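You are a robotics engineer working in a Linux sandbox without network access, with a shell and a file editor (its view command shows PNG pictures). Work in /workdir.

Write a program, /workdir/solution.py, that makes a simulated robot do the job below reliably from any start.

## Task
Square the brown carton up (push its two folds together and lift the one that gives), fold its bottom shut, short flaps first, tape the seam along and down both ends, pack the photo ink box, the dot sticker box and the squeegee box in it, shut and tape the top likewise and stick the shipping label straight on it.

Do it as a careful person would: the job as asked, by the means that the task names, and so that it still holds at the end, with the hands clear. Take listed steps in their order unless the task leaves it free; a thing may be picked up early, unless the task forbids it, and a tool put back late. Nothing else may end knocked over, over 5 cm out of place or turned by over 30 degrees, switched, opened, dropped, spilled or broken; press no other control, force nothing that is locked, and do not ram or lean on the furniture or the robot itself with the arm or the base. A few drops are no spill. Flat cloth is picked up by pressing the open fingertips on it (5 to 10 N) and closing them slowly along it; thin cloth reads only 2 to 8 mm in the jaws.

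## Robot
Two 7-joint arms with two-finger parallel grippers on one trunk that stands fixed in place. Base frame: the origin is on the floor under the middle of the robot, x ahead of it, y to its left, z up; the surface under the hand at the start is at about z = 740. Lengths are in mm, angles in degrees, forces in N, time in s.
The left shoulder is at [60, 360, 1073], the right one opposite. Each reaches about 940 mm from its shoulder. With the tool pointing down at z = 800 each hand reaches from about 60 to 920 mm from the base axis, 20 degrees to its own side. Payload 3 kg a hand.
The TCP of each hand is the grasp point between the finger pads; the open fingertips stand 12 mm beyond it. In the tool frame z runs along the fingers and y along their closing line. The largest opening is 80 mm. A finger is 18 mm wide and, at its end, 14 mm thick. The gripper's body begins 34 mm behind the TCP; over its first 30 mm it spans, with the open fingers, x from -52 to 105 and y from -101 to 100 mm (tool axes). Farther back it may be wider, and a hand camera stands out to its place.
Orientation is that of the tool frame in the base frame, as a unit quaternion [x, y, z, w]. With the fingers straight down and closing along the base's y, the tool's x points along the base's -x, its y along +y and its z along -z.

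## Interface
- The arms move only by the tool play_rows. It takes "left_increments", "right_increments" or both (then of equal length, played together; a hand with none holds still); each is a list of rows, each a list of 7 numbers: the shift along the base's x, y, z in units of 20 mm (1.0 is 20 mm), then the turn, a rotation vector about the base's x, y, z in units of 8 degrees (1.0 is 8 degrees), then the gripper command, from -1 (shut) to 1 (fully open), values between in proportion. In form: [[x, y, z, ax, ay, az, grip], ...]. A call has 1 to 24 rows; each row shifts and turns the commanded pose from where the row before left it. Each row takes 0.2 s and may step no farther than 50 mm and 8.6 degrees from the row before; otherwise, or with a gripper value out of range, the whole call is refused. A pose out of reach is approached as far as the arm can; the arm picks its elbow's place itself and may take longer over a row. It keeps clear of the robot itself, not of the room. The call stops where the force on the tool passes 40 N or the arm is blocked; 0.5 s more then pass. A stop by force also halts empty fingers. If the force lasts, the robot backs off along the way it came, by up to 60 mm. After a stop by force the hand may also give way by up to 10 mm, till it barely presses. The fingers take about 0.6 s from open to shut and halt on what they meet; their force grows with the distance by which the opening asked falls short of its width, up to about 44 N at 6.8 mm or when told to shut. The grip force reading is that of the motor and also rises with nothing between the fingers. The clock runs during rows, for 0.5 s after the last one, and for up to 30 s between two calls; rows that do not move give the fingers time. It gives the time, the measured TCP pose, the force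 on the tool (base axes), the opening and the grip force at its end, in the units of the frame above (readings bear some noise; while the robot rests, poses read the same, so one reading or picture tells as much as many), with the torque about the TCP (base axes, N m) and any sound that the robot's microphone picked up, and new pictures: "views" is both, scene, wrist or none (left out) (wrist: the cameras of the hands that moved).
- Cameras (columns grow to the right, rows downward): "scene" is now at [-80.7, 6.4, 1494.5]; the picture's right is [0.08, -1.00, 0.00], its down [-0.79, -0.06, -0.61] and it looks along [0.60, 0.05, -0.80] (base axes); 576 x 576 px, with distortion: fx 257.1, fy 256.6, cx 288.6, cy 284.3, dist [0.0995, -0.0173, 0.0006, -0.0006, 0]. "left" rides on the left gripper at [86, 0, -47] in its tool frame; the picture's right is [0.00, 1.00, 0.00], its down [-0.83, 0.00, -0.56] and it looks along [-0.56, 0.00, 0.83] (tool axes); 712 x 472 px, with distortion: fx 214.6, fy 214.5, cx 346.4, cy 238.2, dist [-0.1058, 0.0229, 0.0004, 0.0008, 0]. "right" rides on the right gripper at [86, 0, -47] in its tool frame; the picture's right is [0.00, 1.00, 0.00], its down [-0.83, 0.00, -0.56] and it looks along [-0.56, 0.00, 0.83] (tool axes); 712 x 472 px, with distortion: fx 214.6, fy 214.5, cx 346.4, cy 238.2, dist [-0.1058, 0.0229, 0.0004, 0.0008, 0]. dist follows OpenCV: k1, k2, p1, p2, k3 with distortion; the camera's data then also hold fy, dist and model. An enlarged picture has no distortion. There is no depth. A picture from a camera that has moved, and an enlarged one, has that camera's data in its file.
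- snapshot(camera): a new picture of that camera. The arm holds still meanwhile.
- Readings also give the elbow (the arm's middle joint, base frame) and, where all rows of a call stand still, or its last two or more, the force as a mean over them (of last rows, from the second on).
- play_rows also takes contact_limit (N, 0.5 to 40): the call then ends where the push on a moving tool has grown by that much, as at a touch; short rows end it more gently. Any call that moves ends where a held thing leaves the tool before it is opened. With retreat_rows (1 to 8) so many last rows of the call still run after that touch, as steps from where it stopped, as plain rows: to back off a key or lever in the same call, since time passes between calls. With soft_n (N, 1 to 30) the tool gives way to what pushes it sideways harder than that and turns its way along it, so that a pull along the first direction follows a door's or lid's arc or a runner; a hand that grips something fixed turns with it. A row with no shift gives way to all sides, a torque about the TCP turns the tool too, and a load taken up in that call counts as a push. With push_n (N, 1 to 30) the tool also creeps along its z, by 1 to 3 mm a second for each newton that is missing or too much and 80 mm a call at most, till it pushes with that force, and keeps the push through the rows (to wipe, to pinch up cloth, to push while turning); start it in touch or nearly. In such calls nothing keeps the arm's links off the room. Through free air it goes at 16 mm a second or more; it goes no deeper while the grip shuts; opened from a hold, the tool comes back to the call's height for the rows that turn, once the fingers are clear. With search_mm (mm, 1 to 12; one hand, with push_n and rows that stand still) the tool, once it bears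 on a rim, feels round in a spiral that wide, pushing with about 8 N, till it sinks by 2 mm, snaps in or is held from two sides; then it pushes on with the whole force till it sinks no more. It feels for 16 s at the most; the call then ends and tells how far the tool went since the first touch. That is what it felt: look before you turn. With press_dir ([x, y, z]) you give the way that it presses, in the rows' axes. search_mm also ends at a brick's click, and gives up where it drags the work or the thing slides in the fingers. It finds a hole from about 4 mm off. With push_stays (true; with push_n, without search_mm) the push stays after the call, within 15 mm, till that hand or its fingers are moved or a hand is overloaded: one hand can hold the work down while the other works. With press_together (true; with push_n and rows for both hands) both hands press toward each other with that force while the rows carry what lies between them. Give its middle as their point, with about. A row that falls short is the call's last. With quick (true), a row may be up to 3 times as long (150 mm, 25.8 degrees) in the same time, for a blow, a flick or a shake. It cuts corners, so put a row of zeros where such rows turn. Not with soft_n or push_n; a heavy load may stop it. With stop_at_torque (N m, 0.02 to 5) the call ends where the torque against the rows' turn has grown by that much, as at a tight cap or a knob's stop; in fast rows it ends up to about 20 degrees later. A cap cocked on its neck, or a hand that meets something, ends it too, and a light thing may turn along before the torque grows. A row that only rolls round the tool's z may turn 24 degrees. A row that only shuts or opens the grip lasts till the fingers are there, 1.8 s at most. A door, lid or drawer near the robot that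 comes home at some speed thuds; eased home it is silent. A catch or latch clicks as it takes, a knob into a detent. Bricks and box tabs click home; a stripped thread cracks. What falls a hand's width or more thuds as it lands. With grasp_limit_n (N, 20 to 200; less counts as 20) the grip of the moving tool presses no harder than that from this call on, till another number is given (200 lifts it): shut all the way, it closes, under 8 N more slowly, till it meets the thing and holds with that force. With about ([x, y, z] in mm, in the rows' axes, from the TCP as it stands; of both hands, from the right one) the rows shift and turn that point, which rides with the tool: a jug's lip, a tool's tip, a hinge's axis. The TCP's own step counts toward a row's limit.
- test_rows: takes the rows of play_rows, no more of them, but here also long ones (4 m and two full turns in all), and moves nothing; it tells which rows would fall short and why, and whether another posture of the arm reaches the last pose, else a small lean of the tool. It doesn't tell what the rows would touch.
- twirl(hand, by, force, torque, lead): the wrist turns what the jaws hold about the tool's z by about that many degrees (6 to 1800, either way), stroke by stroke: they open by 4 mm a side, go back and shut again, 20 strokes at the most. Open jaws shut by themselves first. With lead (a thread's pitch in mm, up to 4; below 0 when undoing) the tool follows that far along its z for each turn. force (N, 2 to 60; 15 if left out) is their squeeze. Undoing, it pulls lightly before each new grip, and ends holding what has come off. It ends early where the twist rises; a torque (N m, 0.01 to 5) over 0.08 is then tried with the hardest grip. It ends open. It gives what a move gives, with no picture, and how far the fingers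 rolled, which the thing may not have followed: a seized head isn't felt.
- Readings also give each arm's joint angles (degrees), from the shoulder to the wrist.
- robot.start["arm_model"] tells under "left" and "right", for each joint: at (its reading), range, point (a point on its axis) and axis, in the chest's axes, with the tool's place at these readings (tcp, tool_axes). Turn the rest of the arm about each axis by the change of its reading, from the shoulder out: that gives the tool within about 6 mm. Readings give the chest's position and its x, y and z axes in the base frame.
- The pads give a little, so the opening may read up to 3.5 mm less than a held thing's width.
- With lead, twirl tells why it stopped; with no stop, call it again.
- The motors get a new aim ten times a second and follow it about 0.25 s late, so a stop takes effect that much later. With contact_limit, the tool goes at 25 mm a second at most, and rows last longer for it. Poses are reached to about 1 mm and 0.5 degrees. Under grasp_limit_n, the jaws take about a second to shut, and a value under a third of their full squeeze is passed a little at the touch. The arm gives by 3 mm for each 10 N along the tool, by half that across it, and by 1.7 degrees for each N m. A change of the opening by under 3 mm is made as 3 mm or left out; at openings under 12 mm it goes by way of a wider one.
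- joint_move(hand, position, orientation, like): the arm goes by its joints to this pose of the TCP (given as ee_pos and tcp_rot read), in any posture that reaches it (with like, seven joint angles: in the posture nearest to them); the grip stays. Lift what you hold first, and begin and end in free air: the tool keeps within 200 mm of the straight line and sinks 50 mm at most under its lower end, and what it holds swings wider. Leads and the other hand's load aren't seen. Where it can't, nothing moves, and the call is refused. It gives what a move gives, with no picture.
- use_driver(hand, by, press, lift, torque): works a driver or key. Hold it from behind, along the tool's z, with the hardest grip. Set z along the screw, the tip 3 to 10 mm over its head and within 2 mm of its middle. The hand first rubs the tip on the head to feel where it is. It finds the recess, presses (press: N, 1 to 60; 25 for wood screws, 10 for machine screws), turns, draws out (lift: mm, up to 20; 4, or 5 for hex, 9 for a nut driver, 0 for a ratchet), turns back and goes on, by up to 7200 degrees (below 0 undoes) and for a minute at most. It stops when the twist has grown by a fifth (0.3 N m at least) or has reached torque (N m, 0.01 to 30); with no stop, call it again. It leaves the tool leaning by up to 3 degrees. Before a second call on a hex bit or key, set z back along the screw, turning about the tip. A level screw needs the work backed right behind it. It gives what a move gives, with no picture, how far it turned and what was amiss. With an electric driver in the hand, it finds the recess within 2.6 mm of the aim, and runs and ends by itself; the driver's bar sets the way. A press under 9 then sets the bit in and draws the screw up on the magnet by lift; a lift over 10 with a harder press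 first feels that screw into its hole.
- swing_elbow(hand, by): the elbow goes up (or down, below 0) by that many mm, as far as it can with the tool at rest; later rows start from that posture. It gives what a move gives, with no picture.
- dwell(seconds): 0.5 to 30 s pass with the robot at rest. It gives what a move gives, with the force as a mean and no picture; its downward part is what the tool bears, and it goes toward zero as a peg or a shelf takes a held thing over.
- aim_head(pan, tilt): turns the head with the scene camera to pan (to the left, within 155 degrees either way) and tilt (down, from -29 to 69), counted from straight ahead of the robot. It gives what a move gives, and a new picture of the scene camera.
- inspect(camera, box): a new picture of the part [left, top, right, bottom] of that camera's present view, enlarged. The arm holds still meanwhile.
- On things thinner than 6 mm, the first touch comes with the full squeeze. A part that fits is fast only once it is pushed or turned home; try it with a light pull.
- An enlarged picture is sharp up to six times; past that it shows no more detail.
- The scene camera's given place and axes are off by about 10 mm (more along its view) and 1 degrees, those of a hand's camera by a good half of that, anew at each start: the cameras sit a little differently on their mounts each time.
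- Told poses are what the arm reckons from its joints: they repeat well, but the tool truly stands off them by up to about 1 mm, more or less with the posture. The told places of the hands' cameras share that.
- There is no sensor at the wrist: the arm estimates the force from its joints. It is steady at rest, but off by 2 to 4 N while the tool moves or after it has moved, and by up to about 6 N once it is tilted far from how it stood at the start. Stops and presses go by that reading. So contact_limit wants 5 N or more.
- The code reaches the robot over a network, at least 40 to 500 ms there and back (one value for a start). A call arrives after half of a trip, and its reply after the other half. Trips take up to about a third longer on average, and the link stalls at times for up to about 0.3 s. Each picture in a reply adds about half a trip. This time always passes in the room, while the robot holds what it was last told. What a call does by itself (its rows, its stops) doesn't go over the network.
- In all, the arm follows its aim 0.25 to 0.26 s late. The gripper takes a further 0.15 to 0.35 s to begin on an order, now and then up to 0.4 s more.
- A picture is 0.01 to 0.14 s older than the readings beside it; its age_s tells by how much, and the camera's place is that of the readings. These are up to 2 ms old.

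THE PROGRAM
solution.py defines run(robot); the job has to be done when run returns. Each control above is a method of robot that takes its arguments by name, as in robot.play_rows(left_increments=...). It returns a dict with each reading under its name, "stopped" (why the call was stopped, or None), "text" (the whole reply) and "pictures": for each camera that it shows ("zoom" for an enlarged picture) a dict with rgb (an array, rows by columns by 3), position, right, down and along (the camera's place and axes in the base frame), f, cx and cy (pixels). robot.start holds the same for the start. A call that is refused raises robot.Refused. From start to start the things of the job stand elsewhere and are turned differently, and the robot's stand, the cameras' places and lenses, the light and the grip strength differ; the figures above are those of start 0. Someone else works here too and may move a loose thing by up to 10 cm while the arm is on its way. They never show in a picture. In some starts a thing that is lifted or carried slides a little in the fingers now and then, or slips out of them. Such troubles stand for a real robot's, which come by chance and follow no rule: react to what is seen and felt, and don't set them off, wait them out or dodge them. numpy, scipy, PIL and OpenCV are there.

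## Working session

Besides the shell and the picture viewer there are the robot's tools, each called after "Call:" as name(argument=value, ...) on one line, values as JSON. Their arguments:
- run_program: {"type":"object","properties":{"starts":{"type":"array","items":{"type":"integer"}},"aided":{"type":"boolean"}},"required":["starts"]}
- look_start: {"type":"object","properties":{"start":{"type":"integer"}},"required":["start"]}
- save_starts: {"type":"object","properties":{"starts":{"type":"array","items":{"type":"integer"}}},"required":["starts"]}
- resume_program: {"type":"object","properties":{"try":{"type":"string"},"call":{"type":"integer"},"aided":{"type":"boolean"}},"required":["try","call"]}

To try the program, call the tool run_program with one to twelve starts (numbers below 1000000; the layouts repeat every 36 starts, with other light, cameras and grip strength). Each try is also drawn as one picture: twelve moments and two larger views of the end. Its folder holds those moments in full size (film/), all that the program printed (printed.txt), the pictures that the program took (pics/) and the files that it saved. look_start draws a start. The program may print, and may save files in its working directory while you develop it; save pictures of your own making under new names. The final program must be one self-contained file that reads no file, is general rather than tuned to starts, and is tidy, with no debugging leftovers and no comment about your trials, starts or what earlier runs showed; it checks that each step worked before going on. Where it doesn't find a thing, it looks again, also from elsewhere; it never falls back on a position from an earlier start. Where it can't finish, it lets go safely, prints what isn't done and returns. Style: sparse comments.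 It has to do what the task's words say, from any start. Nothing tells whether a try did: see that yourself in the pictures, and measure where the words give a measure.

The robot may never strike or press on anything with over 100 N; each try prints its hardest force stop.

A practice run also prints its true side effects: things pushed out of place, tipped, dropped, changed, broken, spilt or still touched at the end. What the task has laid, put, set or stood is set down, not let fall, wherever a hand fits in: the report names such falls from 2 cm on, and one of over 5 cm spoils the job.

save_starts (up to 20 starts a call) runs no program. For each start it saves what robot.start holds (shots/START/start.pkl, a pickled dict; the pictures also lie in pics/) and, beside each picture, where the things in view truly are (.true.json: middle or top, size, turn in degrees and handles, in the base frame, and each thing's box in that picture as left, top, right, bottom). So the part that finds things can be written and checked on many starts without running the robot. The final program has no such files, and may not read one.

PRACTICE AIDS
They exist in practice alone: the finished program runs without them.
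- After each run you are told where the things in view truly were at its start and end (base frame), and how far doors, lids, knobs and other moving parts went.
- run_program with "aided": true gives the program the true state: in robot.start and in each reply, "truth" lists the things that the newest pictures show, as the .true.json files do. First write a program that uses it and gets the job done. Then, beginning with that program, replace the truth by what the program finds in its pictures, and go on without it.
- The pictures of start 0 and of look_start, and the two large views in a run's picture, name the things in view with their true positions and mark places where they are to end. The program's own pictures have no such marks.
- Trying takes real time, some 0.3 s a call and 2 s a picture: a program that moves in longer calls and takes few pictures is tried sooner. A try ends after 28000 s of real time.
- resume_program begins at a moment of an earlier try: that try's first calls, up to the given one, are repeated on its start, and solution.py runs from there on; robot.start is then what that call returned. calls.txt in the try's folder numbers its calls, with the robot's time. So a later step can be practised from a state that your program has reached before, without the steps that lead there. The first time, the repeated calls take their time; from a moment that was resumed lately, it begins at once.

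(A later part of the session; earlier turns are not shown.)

```bash
cd /workdir; cat src/40_job.py; cat dev/build.py
```

```text
class Job:
    """The steps of the job, and what is known of the table and the things on it."""
    def __init__(self,robot):
        self.bot=Bot(robot); self.eye=Eye(self.bot)
        self.corner=self.along=self.back=self.carton=self.goal=self.gun=self.gun_home=self.grip=self.held=None
        self.blocks={}; self.packed={}; self.troubles=0; self.taped=set()
    def place(self,along,back): return self.corner+self.along*along+self.back*back
    def area(self,step): return np.array([self.place(along,back) for along in range(20,900,step) for back in range(20,490,step)])
    def outward(self,spot): return bearing(spot-self.bot.arm['left'].points[1])
    def find_table(self,view):
        """Finds the table, and with it the wall and the leaflets that stand before the wall."""
        self.corner,yaw=table_corner(view); self.along,self.back=heading(yaw),heading(yaw+90)
        slope=self.back*sin(20)+Z*cos(20); face=np.cross(self.along,slope)
        self.bot.room=[Box(self.place(0,900)+Z*600,np.column_stack([self.along,self.back,Z]),(2000,200,900)),
                       Box(self.place(850,485)+slope*140-face*100,np.column_stack([self.along,slope,face]),(700,140,100))]
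    @property
    def ceiling(self): return max(self.carton.ceiling,TABLE+LABEL_HEIGHT+50) if self.carton else TABLE+210
    def others(self,but=None): return [b.box() for b in self.blocks.values() if b is not but]+self.gun.boxes()
    def choose(self,wish,carton_at,steps_of,overhang=15,turns=(0,)):
        """The carton nearest to a wished place that the hands can work on, clear of everything else."""
        best=None; things=self.others()
        shifts=sorted(itertools.product(range(-120,46,15),range(-60,46,15),turns),key=lambda s:norm(vec(*s)*(1,1,3)))
        for shift in shifts:
            value=-norm(vec(*shift)*(1,1,3))/15
            if best and value<=best[0]: break
            k=carton_at(self.place(*np.add(wish,shift[:2]))); k.yaw+=shift[2]; steps=steps_of(k); foot=k.outline()
            value+=min(0,self.bot.spare(steps)-25)+min(0,((foot-self.corner)@self.back).min()+overhang)
            if best and value<=best[0]: continue
            low=[pose for step in steps for pose in step.values() if pose[0][2]<TABLE+200]
            gap=min([box.distance(foot).min() for box in things]+[clearance(low,things) if low else 99])
            value+=min(0,gap-12)*0.7
            if not best or value>best[0]: best=value,k
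        return best[1]
    def taping_place(self,stance,flaps=(0,0,0,0)):
        def steps(k):
            work=long_steps(k)+tape_steps(k,Gun.GRIP)
            if stance=='upright': return work+[clamp_hands(k.middle+Z*70,k.yaw,180,-46,-30)]
            return work+[pinch_hands(k.like(skew=a)) for a in (90,133)]+[short_hands(k,-25,58),clamp_hands(k.middle+Z*100,k.yaw,0,46,-20)]
        return self.choose((340,165),lambda spot:Carton(spot,self.outward(spot)-19,stance,90,flaps),steps)
    def packing_place(self):
        def steps(k): return [flare_hands(k,long,a) for long in (0,1) for a in (-8,90,118)]+[short_hands(k,-98,20),clamp_hands(k.middle+Z*85,k.yaw,180,-36,-20)]
        return self.choose((410,120),lambda spot:Carton(spot,self.outward(spot)-5,'upright',90),steps,turns=(0,-8))

    def tour(self):
        """Views of the work area: first with the hands aside, then from each hand's camera in two places."""
        bot,eye=self.bot,self.eye; bot.ready([ASIDE],self.ceiling)
        yield [eye.zoom(self.place(300,220),400),eye.zoom(self.place(720,240),280)]+[eye.snapshot(h) for h in HANDS]
        for h,along,angles in (('left',200,(-80,-60,-100)),('left',300,(5,-15,25)),('right',330,(95,75,115)),('right',480,(10,30,-10))):
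            distance=max(330,self.ceiling-TABLE+80)
            poses=(camera_hand(self.place(along,back),heading(angle),20,distance) for back in (170,230,110) for angle in angles)
            plan,pose=bot.best((([{**ASIDE,h:pose}],pose) for pose in poses),self.ceiling)
            if plan.score>3:
                bot.enter(plan); bot.go({h:pose})
                yield [eye.snapshot(h)]
    def survey(self):
        """Finds the table and the things, and from them how the cameras sit."""
        self.carton=None; self.find_table(self.eye.head); views=sum(self.tour(),[]); area=self.area(12)
        match=self.eye.calibrate(scan(Carton(self.corner,0),views[:1],area,bearing(self.along)+np.arange(-90,90,6)),views)
        expect(match.sure,'the carton is not in view'); things=[match.thing]
        for thing in [Block(name,self.corner,0) for name in ITEMS]+[Feeder('label feeder',self.corner,0),Gun(self.corner,0)]:
            match=search(thing,views,area,np.arange(0,thing.PERIOD,12))
            expect(match.sure,f'the {thing.name} is not in view'); things.append(match.thing)
        fit(things,views,(5,3,3),self.eye.mounts); self.find_table(views[0])
        self.carton,*blocks,self.gun=things; self.blocks={block.name:block for block in blocks}
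    def seek(self,shapes,views):
        """The thing in whichever of these shapes it is now, anywhere on the table; None if the views don't tell."""
        match=max((refine(shape,views,12) for shape in shapes),key=lambda match:match.value)
        if not match.sure:
            match=max((search(shape,views,self.area(12),shape.yaw+shape.PERIOD*np.linspace(-0.5,0.5,31)) for shape in shapes),key=lambda match:match.value)
        return match.thing if match.sure else None
    def stays(self,thing):
        """Looks at a thing, and tells whether it is about where it was. Where the arms hide it, nothing changes."""
        was=thing.like(); match=locate(thing,self.eye.views(thing))
        expect(not match.wrong,f'the {thing.name} is not where it should be')
        if match.sure: vars(thing).update(vars(match.thing))
        return thing.near(was)
    look=stays
    def hover(self,thing,steps_of,later_of=lambda:None):
        """Brings the hands to the first step of their work on a thing, looking on the way; anew if it has moved meanwhile."""
        for _ in range(4):
            self.bot.approach(steps_of(),self.ceiling,later_of())
            if self.stays(thing):
                self.bot.go(steps_of()[0])
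                if thing is self.carton and thing.skew>10 or self.stays(thing): return
        raise Trouble(f'the {thing.name} does not stay in its place')
    def close_in(self,step):
        expect(not self.bot.go(step,step=15,contact_limit=12),'something is in the way of the fingers')

    def drag(self):
        """Draws the flat carton to a clear place."""
        k=self.carton; bot=self.bot
        def steps(c): return [fold_hands(c,2,-12)]+[fold_hands(c,a) for a in (40,55,70,80,92)]+[fold_hands(c,30,0,30,True)]
        goal=self.goal=self.choose((360,130),lambda spot:Carton(spot,bearing(self.along)),steps,50,(0,-6,-12))
        if k.near(goal): return
        self.hover(k,lambda:[drag_hands(k,50),drag_hands(k,20),drag_hands(goal,20)])
        bot.go(drag_hands(k,20),step=8); bot.go(drag_hands(goal,20),step=15,swing=3); bot.go(drag_hands(goal,90))
        k.middle,k.yaw=goal.middle,goal.yaw; self.look(k)
        expect(k.near(goal,25,8),'the flat carton did not come along')

    def open_up(self):
        """Pushes the two folds together and lifts the right one, at first by little so that it gives before the whole carton tilts."""
        k=self.carton; bot=self.bot; self.goal=k.like(middle=k.middle-k.left*80,skew=41); z=(0,0.8,-0.6,1.4)[self.troubles%4]
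        self.hover(k,lambda:[fold_hands(k,2,-12,25)]+[fold_hands(k,a) for a in (2,40,70,92)]+[fold_hands(k,30,0,30,True)])
        bot.settle(fold_hands(k,2,-12,4),step=10); bot.go(fold_hands(k,2,-4,z),step=4); slack=bot.squeeze(k.left); bot.go(fold_hands(k,2,4,z),step=3)
        lift=[fold_hands(k,a,s,z) for a,s in zip((2,3,4,5,6,6,6,6,6,6,6,6),(4,4,4,5,5,6,7,8,9,10,10,10))]
        lift+=[fold_hands(k,a) for a in (7,8,9,10.5,12,14,16,18,20,22.5,25,28,31,33,33)]
        bot.play(lift)
        if bot.squeeze(k.left)-slack>15:
            bot.play(lift[::-1]); bot.go(fold_hands(k,2,-12,1),step=6); raise Trouble('the fold did not give')
        bot.play([fold_hands(k,a) for a in 33+59*ease(15)])
        bot.play(right_only(fold_hands(k,a,0,lag=True)['right'] for a in 92-62*ease(10)))
        bot.go(dict(left=(bot.aim['left'][0]+k.left*40+Z*120,lean(-k.left,10),50),right=shifted(bot.aim['right'],Z*30-k.left*3)))
        k.middle,k.skew=k.middle-k.left*80,41; self.look(k)
        expect(k.skew>25,'the carton stayed flat')

    def stand(self):
        """Takes the carton by its upper bottom flap and stands it bottom up."""
        k=self.carton; bot=self.bot
        goal=self.goal=self.choose((375,150),lambda spot:k.like(middle=spot,stance='inverted',skew=k.skew+6),lambda c:[pinch_hands(c),pinch_hands(c,34,55,55)],0)
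        def path():
            rise=150*sin(k.skew)+7; grasp=k.middle-k.left*75*cos(k.skew)-k.far*102+Z*rise,frame(k.far,k.left),60
            hang=goal.middle+goal.far*(rise/2+6)+Z*228,spin(goal.yaw-k.yaw)@turn(k.left,90)@grasp[1],0
            return right_only([shifted(grasp,Z*10-k.far*70),grasp,shifted(grasp,Z*120,0),shifted(hang,Z*44),hang])
        self.hover(k,lambda:[dict(path()[0],left=ASIDE['left'])]+path()[1:]); steps=path()
        bot.go(steps[1],step=20); bot.grip('right',0)
        expect(0.8<bot.width('right')<8,'the flap is not in the fingers')
        bot.go(steps[2],step=30); bot.go(steps[3]); bot.go(steps[4],step=12,contact_limit=12)
        bot.grip('right',50); bot.go(dict(right=shifted(bot.aim['right'],Z*90)))
        self.carton=goal; self.look(goal)

    def square(self):
        """Pinches both long flaps, carries the carton to the taping place and shears it past square, so that it springs back square."""
        k=self.carton; bot=self.bot; goal=self.goal=self.taping_place('inverted')
        def sheared(skew,*args): return pinch_hands(goal.like(skew=skew),*args)
        def partway(x): return k.like(middle=k.middle+(goal.middle-k.middle)*x,yaw=k.yaw+(goal.yaw-k.yaw)*x,skew=k.skew+(92-k.skew)*x)
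        self.hover(k,lambda:[pinch_hands(k,34,55,55),pinch_hands(k),sheared(92),sheared(135),sheared(92,40,60,100)])
        bot.go(pinch_hands(k,34,0,55),step=25); bot.go(pinch_hands(k,12,0,55)); bot.go(pinch_hands(k,12),step=10); bot.go(pinch_hands(k),hold=1)
        expect(all(0.8<bot.width(h)<8 for h in HANDS),'a flap is not in the fingers')
        bot.play([pinch_hands(partway(x),0,4*min(1,4*x,4-4*x)) for x in ease(14)])
        bot.play([sheared(a) for a in 92+43*ease(9)]); bot.play([sheared(a) for a in 135-43*ease(9)])
        bot.go(sheared(92,40)); bot.go(sheared(92,40,60,100))
        self.carton=goal; self.look(goal)
        expect(abs(goal.skew-90)<7,'the carton is not square')

    def fold_short(self):
        """Folds both short flaps at once and past flat, so that they stay low."""
        k=self.carton; bot=self.bot
        arc=[(-25,58),(-16,58),(-4,56),(8,52),(20,45),(30,35),(36,22),(38,8),(36,-4),(32,-13),(28,-19),(25,-22)]
        if k.flaps[:2].min()<-8: arc=[(-98,20),(-86,20),(-76,30),(-61,44),(-43,53)]+arc
        back=[(25,-15),(25,0),(25,20),(20,50),(10,90),(0,110)]
        self.hover(k,lambda:[short_hands(k,*p) for p in arc[::3]+back[-1:]])
        bot.play([short_hands(k,*p) for p in arc[1:]]); bot.play([short_hands(k,*p) for p in back])
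        k.flaps[:2]=65; self.look(k)
        expect(k.flaps[:2].min()>40,'a short flap still stands')

    def fold_long(self):
        """The right hand holds the short flaps flush for the far flap, then folds the near one. The left ends holding both."""
        k=self.carton; bot=self.bot; far,near=long_arc(k.flaps[2]),long_arc(k.flaps[3])
        self.hover(k,lambda:long_steps(k),lambda:tape_steps(k,Gun.GRIP))
        if k.flaps[2:].max()<20: bot.go(dict(right=hold_hand(k,-21)),step=25)
        bot.play([dict(left=far_hand(k,*p)) for p in far[1:]])
        bot.go(dict(left=far_hand(k,38,-6),right=hold_hand(k,100)))
        bot.go(dict(right=near_hand(k,near[0][0]+5,95))); k.flaps[:3]=90; self.look(k)
        bot.go(dict(right=near_hand(k,*near[0])))
        bot.play(right_only(near_hand(k,*p) for p in near[1:]+[(38,-3)]))
        k.flaps[3]=90; self.look(k)
        bot.go(dict(left=shifted(far_hand(k,38,33),0,70))); bot.go(dict(left=straddle_hand(k,33))); bot.go(dict(left=straddle_hand(k,-6)),step=15)
        bot.go(dict(right=shifted(near_hand(k,60,150),-k.left*80))); self.look(k)
        expect(k.flaps[2:].min()>75,'a long flap is not down')
import sys,glob,py_compile
src=''.join(open(f).read() for f in sorted(glob.glob('/workdir/src/*.py')))+open('/workdir/dev/harness.py').read()+''.join(open('/workdir/dev/'+f).read() for f in sys.argv[2:])
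open('/workdir/solution.py','w').write(src+'\ndef run(robot): dev_run(robot,%s)\n'%(sys.argv[1] if len(sys.argv)>1 else ''))
py_compile.compile('/workdir/solution.py',doraise=True); print('built')
```

```bash
cd /workdir; cat src/60_pack.py src/70_label.py
```

```text
    def flip(self):
        """Clamps the carton by its ends and turns it over onto the packing place."""
        k=self.carton; bot=self.bot; goal=self.goal=self.packing_place()
        def yaw(): return k.yaw+(k.skew-90)/2
        def before(squeeze): return clamp_hands(k.middle+Z*100,yaw(),0,46,squeeze)
        def after(squeeze,z=0): return clamp_hands(goal.middle+Z*(85+z),goal.yaw,180,-36,squeeze)
        def carry(mid,mid_yaw,way):
            steps=[clamp_hands(k.middle+(mid-k.middle)*x*x+Z*(100+110*x),yaw()+(mid_yaw-yaw())*x,0,46-10*x,6) for x in ease(10)]
            steps+=[clamp_hands(mid+Z*210,mid_yaw,way*180*x,36-66*x,6) for x in ease(27)]
            return steps+[clamp_hands(goal.middle+(mid-goal.middle)*x*x+Z*(94+116*x),goal.yaw+(mid_yaw-goal.yaw)*x,180,6*x-36,6) for x in 1-ease(11)]
        def path(how): return [before(-20),before(0)]+carry(*how)[::3]+[after(0),after(-40,120)]
        mids=[(k.middle+goal.middle)/2+vec(x,0,0) for x in (0,-50)]
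        ways=[(mid,self.outward(mid)+a,way) for a,way in ((-37,1),(-25,1),(-50,1),(-37,-1),(-25,-1),(-12,1),(-12,-1)) for mid in mids]
        how=bot.best(((path(how),how) for how in ways),self.ceiling)[1]
        self.hover(k,lambda:path(how))
        bot.go(before(0),step=10); bot.go(before(6),step=3); bot.play(carry(*how))
        bot.go(after(4),step=3); bot.go(after(-5),step=5); bot.go(after(-30,30)); bot.go(after(-40,120))
        self.carton=goal; self.look(goal)

    def flare(self):
        """Bends all four top flaps outward, opposite ones together, so that a hand gets down to the floor."""
        k=self.carton; bot=self.bot
        for long in (0,1):
            def hands(*args): return flare_hands(k,long,*args)
            pair=slice(2*long,2*long+2)
            if k.flaps[pair].max()<-45: continue
            self.hover(k,lambda:[hands(-8,40),hands(-8),hands(60),hands(118),hands(43,100)])
            bot.go(hands(-8),step=25)
            bot.play([hands(a) for a in 126*ease(14)-8]); bot.play([hands(a) for a in 118-75*ease(7)]); bot.go(hands(43,100))
            k.flaps[pair]=-62
            if long: bot.go(dict(left=shifted(bot.aim['left'],k.left*150+Z*30)))
        bot.ready([dict(left=ASIDE['left'])],self.ceiling); self.look(k)
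        expect(k.flaps.max()<-45,'a top flap still stands')

    def slide(self):
        """Clamps the carton and slides it to the taping place."""
        k=self.carton; bot=self.bot; goal=self.goal=self.taping_place(k.stance,k.flaps); height,*how=(70,180,-46) if k.stance=='upright' else (100,0,46)
        def hands(x,squeeze,z=0): return clamp_hands(k.middle+(goal.middle-k.middle)*x+Z*(height+z),k.yaw+(goal.yaw-k.yaw)*x,*how,squeeze)
        if k.near(goal,20,5): return
        self.hover(k,lambda:[hands(0,-20),hands(0,0),hands(1,0),hands(1,-30,130)])
        bot.go(hands(0,0),step=10); bot.go(hands(0,4),step=3); bot.go(hands(1,4),step=20); bot.go(hands(1,-5),step=5); bot.go(hands(1,-30,130))
        k.middle,k.yaw=goal.middle,goal.yaw; self.look(k)

    def way_out(self,grasp,things,away):
        """The direction out of a grasp that has the most room, and that room."""
        ways=[]; floor=hand_points(grasp)[-len(PALM):,2].min()-TABLE
        for slant in (0*Z,unit(away)*0.5,-grasp[1][:,2]*(1,1,0)):
            gap=clearance([shifted(grasp,(Z+slant)*z) for z in (0,30,60,90,120)],things)
            ways.append((min(gap,floor,12),Z+slant))
            if gap>=12 or gap<0 and clearance([grasp],things)<0: break
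        return max(ways,key=lambda way:way[0])
    def grasps(self,h,block,hows,k,things,room=4,spare=10):
        """(room, how, way out) for those ways of taking a box that fit, given as (turn, tilt, offset, roll, camera low)."""
        found=[]; things=things+k.plates()+self.bot.room
        for how in hows:
            grasp=block_hand(block,*how); reach=self.bot.arm[h].spare(grasp)
            if reach>spare:
                gap,out=self.way_out(grasp,things,block.middle-k.middle)
                if gap>room: found.append((gap+min(reach,25)/2-how[1]/20-abs(how[2])/10-abs(how[3])/3,how,out))
        return sorted(found,key=lambda x:-x[0])
    def packing_grasps(self,block,k,things,*margins):
        turns=range(0,360,90 if block.size[0]<65 else 180)
        return self.grasps('right',block,[(a,tilt,offset,0,False) for a in turns for tilt,offset in ((14,5),(22,12))],k,things,*margins)
    def moving_grasps(self,block,things):
        hows=list(itertools.product((0,180),(0,15,30,42),(0,-20,20) if block.size[0]>65 else (0,),(0,-10,10),(False,True)))
        return sorted(((*found,h) for h in HANDS for found in self.grasps(h,block,hows,self.carton,things)),key=lambda x:-x[0])
    def pick(self,h,block,how,out,onward):
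        def path():
            grasp=block_hand(block,*how)
            return [{h:pose} for pose in (shifted(grasp,out*70),shifted(grasp,out*35),grasp,shifted(grasp,out*110,0))]
        bot=self.bot; moved=f'the {block.name} has moved'
        bot.approach(path()+onward,self.ceiling); expect(self.stays(block),moved)
        bot.go(path()[0]); expect(self.stays(block),moved); steps=path()
        bot.go(steps[1]); self.close_in(steps[2]); bot.grip(h,0)
        expect(abs(bot.width(h)-block.size[1 if how[0]%180==0 else 0])<6,f'the {block.name} is not in the fingers')
        self.held=h,shifted(steps[2][h],0,0); bot.go(steps[3],step=30)
    def set_down(self,h,pose,slack=18):
        bot=self.bot; bot.go({h:shifted(pose,Z*(slack+17))},step=30); bot.go({h:shifted(pose,-Z*2)},step=10,contact_limit=7)
        expect(bot.pose(h)[0][2]-pose[0][2]<slack,'something is in the way of the box')
        bot.grip(h,min(80,bot.width(h)+14)); self.held=None; bot.go({h:shifted(bot.aim[h],Z*60)},step=20)

    def rake(self,block):
        """Pushes a box that the hands can't get round to where they can."""
        bot=self.bot; things=self.others(block); fixed=things+self.carton.plates()+bot.room; choices=[]
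        for angle,tilt,pull in itertools.product(block.yaw+np.arange(0,360,45),(0,12,25,38),(50,90)):
            toward=heading(angle); behind=((block.outline()-block.middle)@toward).max()+(block.size[2]-7)*np.tan(np.radians(tilt))+13
            poses=[tip(block.middle+toward*x+Z*z,lean(toward,tilt),30) for x,z in ((behind,70),(behind,35),(behind,7),(behind-pull-12,7),(behind-pull-6,70))]
            there=block.like(middle=block.middle-toward*pull); reach,h=max((bot.spare([{h:p} for p in poses]),h) for h in HANDS)
            gap=min([clearance(poses,fixed)+8]+[box.distance(there.outline()).min() for box in fixed])
            if reach>6 and gap>4: choices.append((min(gap,12)+min(reach,20)/2+pull/20+5*abs(cos(2*(angle-block.yaw))),h,poses,there))
        for _,h,poses,there in sorted(choices,key=lambda c:-c[0]):
            if not self.moving_grasps(there,things): continue
            plan=bot.plan([{**ASIDE,h:poses[0]}]+[{h:p} for p in poses[1:]],self.ceiling); was=block.like()
            if plan.score<3: continue
            bot.enter(plan); self.look(block); expect(block.near(was,6,6),f'the {block.name} has moved')
            for pose,step in zip(poses,(40,30,10,10,20)): bot.go({h:shifted(pose,block.middle-was.middle)},step=step)
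            block.middle=there.middle
            return self.look(block)
        raise Trouble(f'the {block.name} is out of reach')
    def spots(self,block,k):
        """Places near a box from which it can be packed into this carton, clear of the work on the carton."""
        things=self.others(block); feet=np.vstack([c.outline() for c in (k,self.carton,self.taping_place('upright'))])
        places=[self.place(along,back) for along in range(50,531,20) for back in range(60,421,20)]
        for middle,angle in itertools.product(sorted(places,key=lambda p:norm(p-block.middle)),(90,65,115)):
            there=block.like(middle=middle,yaw=k.yaw+angle)
            if there.box().distance(feet).min()<42 or min(box.distance(there.outline()).min() for box in things)<30: continue
            if self.packing_grasps(there,k,things,10,28): yield there
    def restage(self,block,k):
        """Brings a box to a place from which it can be packed, with either hand."""
        bot=self.bot; things=self.others(block); grasps=self.moving_grasps(block,things)
        if not grasps: return self.rake(block)
        spots=list(itertools.islice(self.spots(block,k),0,24,4)); things+=self.carton.plates()+bot.room
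        def choices():
            for (_,how,out,h),there,half_turn in itertools.product(grasps[:10],spots,(0,180)):
                put=shifted(block_hand(there,how[0]+half_turn,how[1],how[2],0,how[4]),0,0); grasp=block_hand(block,*how)
                onward=[{h:p} for p in (bot.raised(h,grasp,self.ceiling),bot.raised(h,put,self.ceiling),put)]
                if bot.arm[h].spare(put)>10 and clearance([shifted(put,Z*z,80) for z in (0,50,100)],things)>5:
                    yield [{**ASIDE,h:shifted(grasp,out*70)},{h:grasp}]+onward,(h,how,out,onward,there)
        plan,choice=bot.best(itertools.islice(choices(),24),self.ceiling)
        if not plan or plan.score<3: return self.rake(block)
        h,how,out,onward,there=choice; bot.ready([{OTHER[h]:ASIDE[OTHER[h]]}],self.ceiling); self.pick(h,block,how,out,onward)
        bot.go({h:shifted(onward[0][h],0,0)}); bot.go(onward[1],step=35); self.set_down(h,onward[2][h]); bot.go({h:shifted(onward[1][h],0,80)})
        block.middle,block.yaw=there.middle,there.yaw; self.look(block)
    def tidy(self):
        """While the carton is still flat, moves those boxes that could not be packed from where they lie."""
        for _ in range(7):
            k=self.packing_place().like(flaps=vec(*[-62]*4))
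            awkward=[b for b in map(self.blocks.get,ITEMS) if not self.packing_grasps(b,k,self.others(b),6,16)]
            if not awkward: return
            self.restage(awkward[-1],k)

    def pack(self,name):
        """The ink box goes to the left end, tipped so that the hand stays in the middle; the others are stacked beside it."""
        k=self.carton; bot=self.bot; block=self.blocks[name]
        along,roll,base=(60,24,2*CARD) if name=='photo ink box' else (0,0,CARD+self.packed.get('dot sticker box',0))
        def put(how):
            width,height=block.size[1:]; tipped=turn(k.far,roll); R=tipped@lean(k.far,how[1],False)
            middle=k.middle+k.left*along+Z*(base+width/2*sin(roll)+height/2*cos(roll))
            return middle+tipped@(Z*(height/2-14)+k.far*how[2])-12*R[:,2],R,0
        def choices():
            grasps=self.packing_grasps(block,k,self.others(block))
            for through,(_,how,out) in itertools.product((True,False),grasps):
                grasp=block_hand(block,*how); onward=right_only([shifted(grasp,out*110+Z*60,0),shifted(put(how),Z*170),put(how)]*through)
                yield right_only([shifted(grasp,out*70),grasp])+onward,(how,out,onward)
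        for _ in range(3):
            bot.ready([dict(left=ASIDE['left'])],self.ceiling); self.look(block)
            plan,choice=bot.best(choices(),self.ceiling)
            if plan and plan.score>3: break
            self.restage(block,k)
        else: raise Trouble(f'the {name} is out of reach')
        how=choice[0]; self.pick('right',block,*choice)
        bot.approach(right_only([shifted(put(how),Z*170),put(how)]),self.ceiling+10); self.look(k)
        bot.go(dict(right=shifted(put(how),Z*150))); self.set_down('right',put(how),98-base-block.size[2])
        bot.go(dict(right=shifted(put(how),Z*170,80)))
        expect(self.shows_inside(name,[self.eye.snapshot('right')]),f'the {name} does not show in the carton')
        self.packed[name]=self.blocks.pop(name).size[2]
    def shows_inside(self,name,views):
        rim=np.array([self.carton.at(along,across) for along in (-100,100) for across in (-70,70)])
        return self.carton.stance=='upright' and any(area_within(view,PAINT[name],rim)>100 for view in views)

    def label(self):
        """Peels the label off the feeder by its free end, lays it along the near top flap, far end first, and presses it down."""
        k=self.carton; bot=self.bot; feeder=self.blocks['label feeder']; self.look(feeder)
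        def pinch(point,toward,pitch,side,opening):
            z=toward*cos(pitch)-Z*sin(pitch)
            return dict(left=(point-12*z,frame(z,side*np.cross(Z,toward)),opening))
        def fetch(side,x,z,opening=0):
            toward=heading(feeder.yaw+90)
            return pinch(feeder.middle+toward*(x-82)+Z*(LABEL_HEIGHT+z),toward,40,side,opening)
        def lay(side,along,z,pitch=45,opening=0): return pinch(k.at(along,-36,z),-k.left,pitch,side,opening)
        def press(along,z): return dict(right=tip(k.at(along,-36,z),lean(k.left,25),30))
        def path(side):
            carry=[fetch(side,16,0),fetch(side,-40,170),lay(side,60,130),lay(side,39,12),press(-45,0),lay(side,160,120),press(48,0)]
            return [{**fetch(side,-20,0,40),**press(-120,120)}]+carry
        side=bot.best([(path(side),side) for side in (1,-1)],self.ceiling)[1]
        self.hover(feeder,lambda:path(side))
        bot.go(fetch(side,16,0,40),step=10); bot.go(fetch(side,16,5),hold=3)
        for x,z in ((12,12),(4,24),(-6,42),(-25,72)): bot.go(fetch(side,x,z),step=8)
        expect(bot.width('left')>0.15,'the label is not in the fingers')
        bot.go(fetch(side,-40,170),step=20); bot.go(lay(side,60,130),step=30,swing=6); self.look(k)
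        for where in ((20,100,40),(8,78,40),(14,66,40),(26,45,40),(36,25,42),(39,14,45)): bot.go(lay(side,*where),step=8)
        def dab(along):
            bot.go(press(along,12)); bot.go(press(along,-2.5),step=6)
        dab(-45); bot.go(press(-45,12)); dab(-18)
        bot.go(lay(side,39,22,45,16),hold=2); bot.go(lay(side,80,24,45,16),step=6); bot.go(lay(side,160,120,45,16))
        for last,along in ((-18,4),(4,26),(26,48)): bot.go(press(last,12)); dab(along)
        bot.go(press(48,20)); bot.go(press(-60,110)); self.look(k)
        label=Label(k.at(0,-36),k.yaw+90); match=locate(label,self.eye.views(label,60))
        expect(match.sure and match.thing.near(label,25,6),'the label is not straight on the carton')
```

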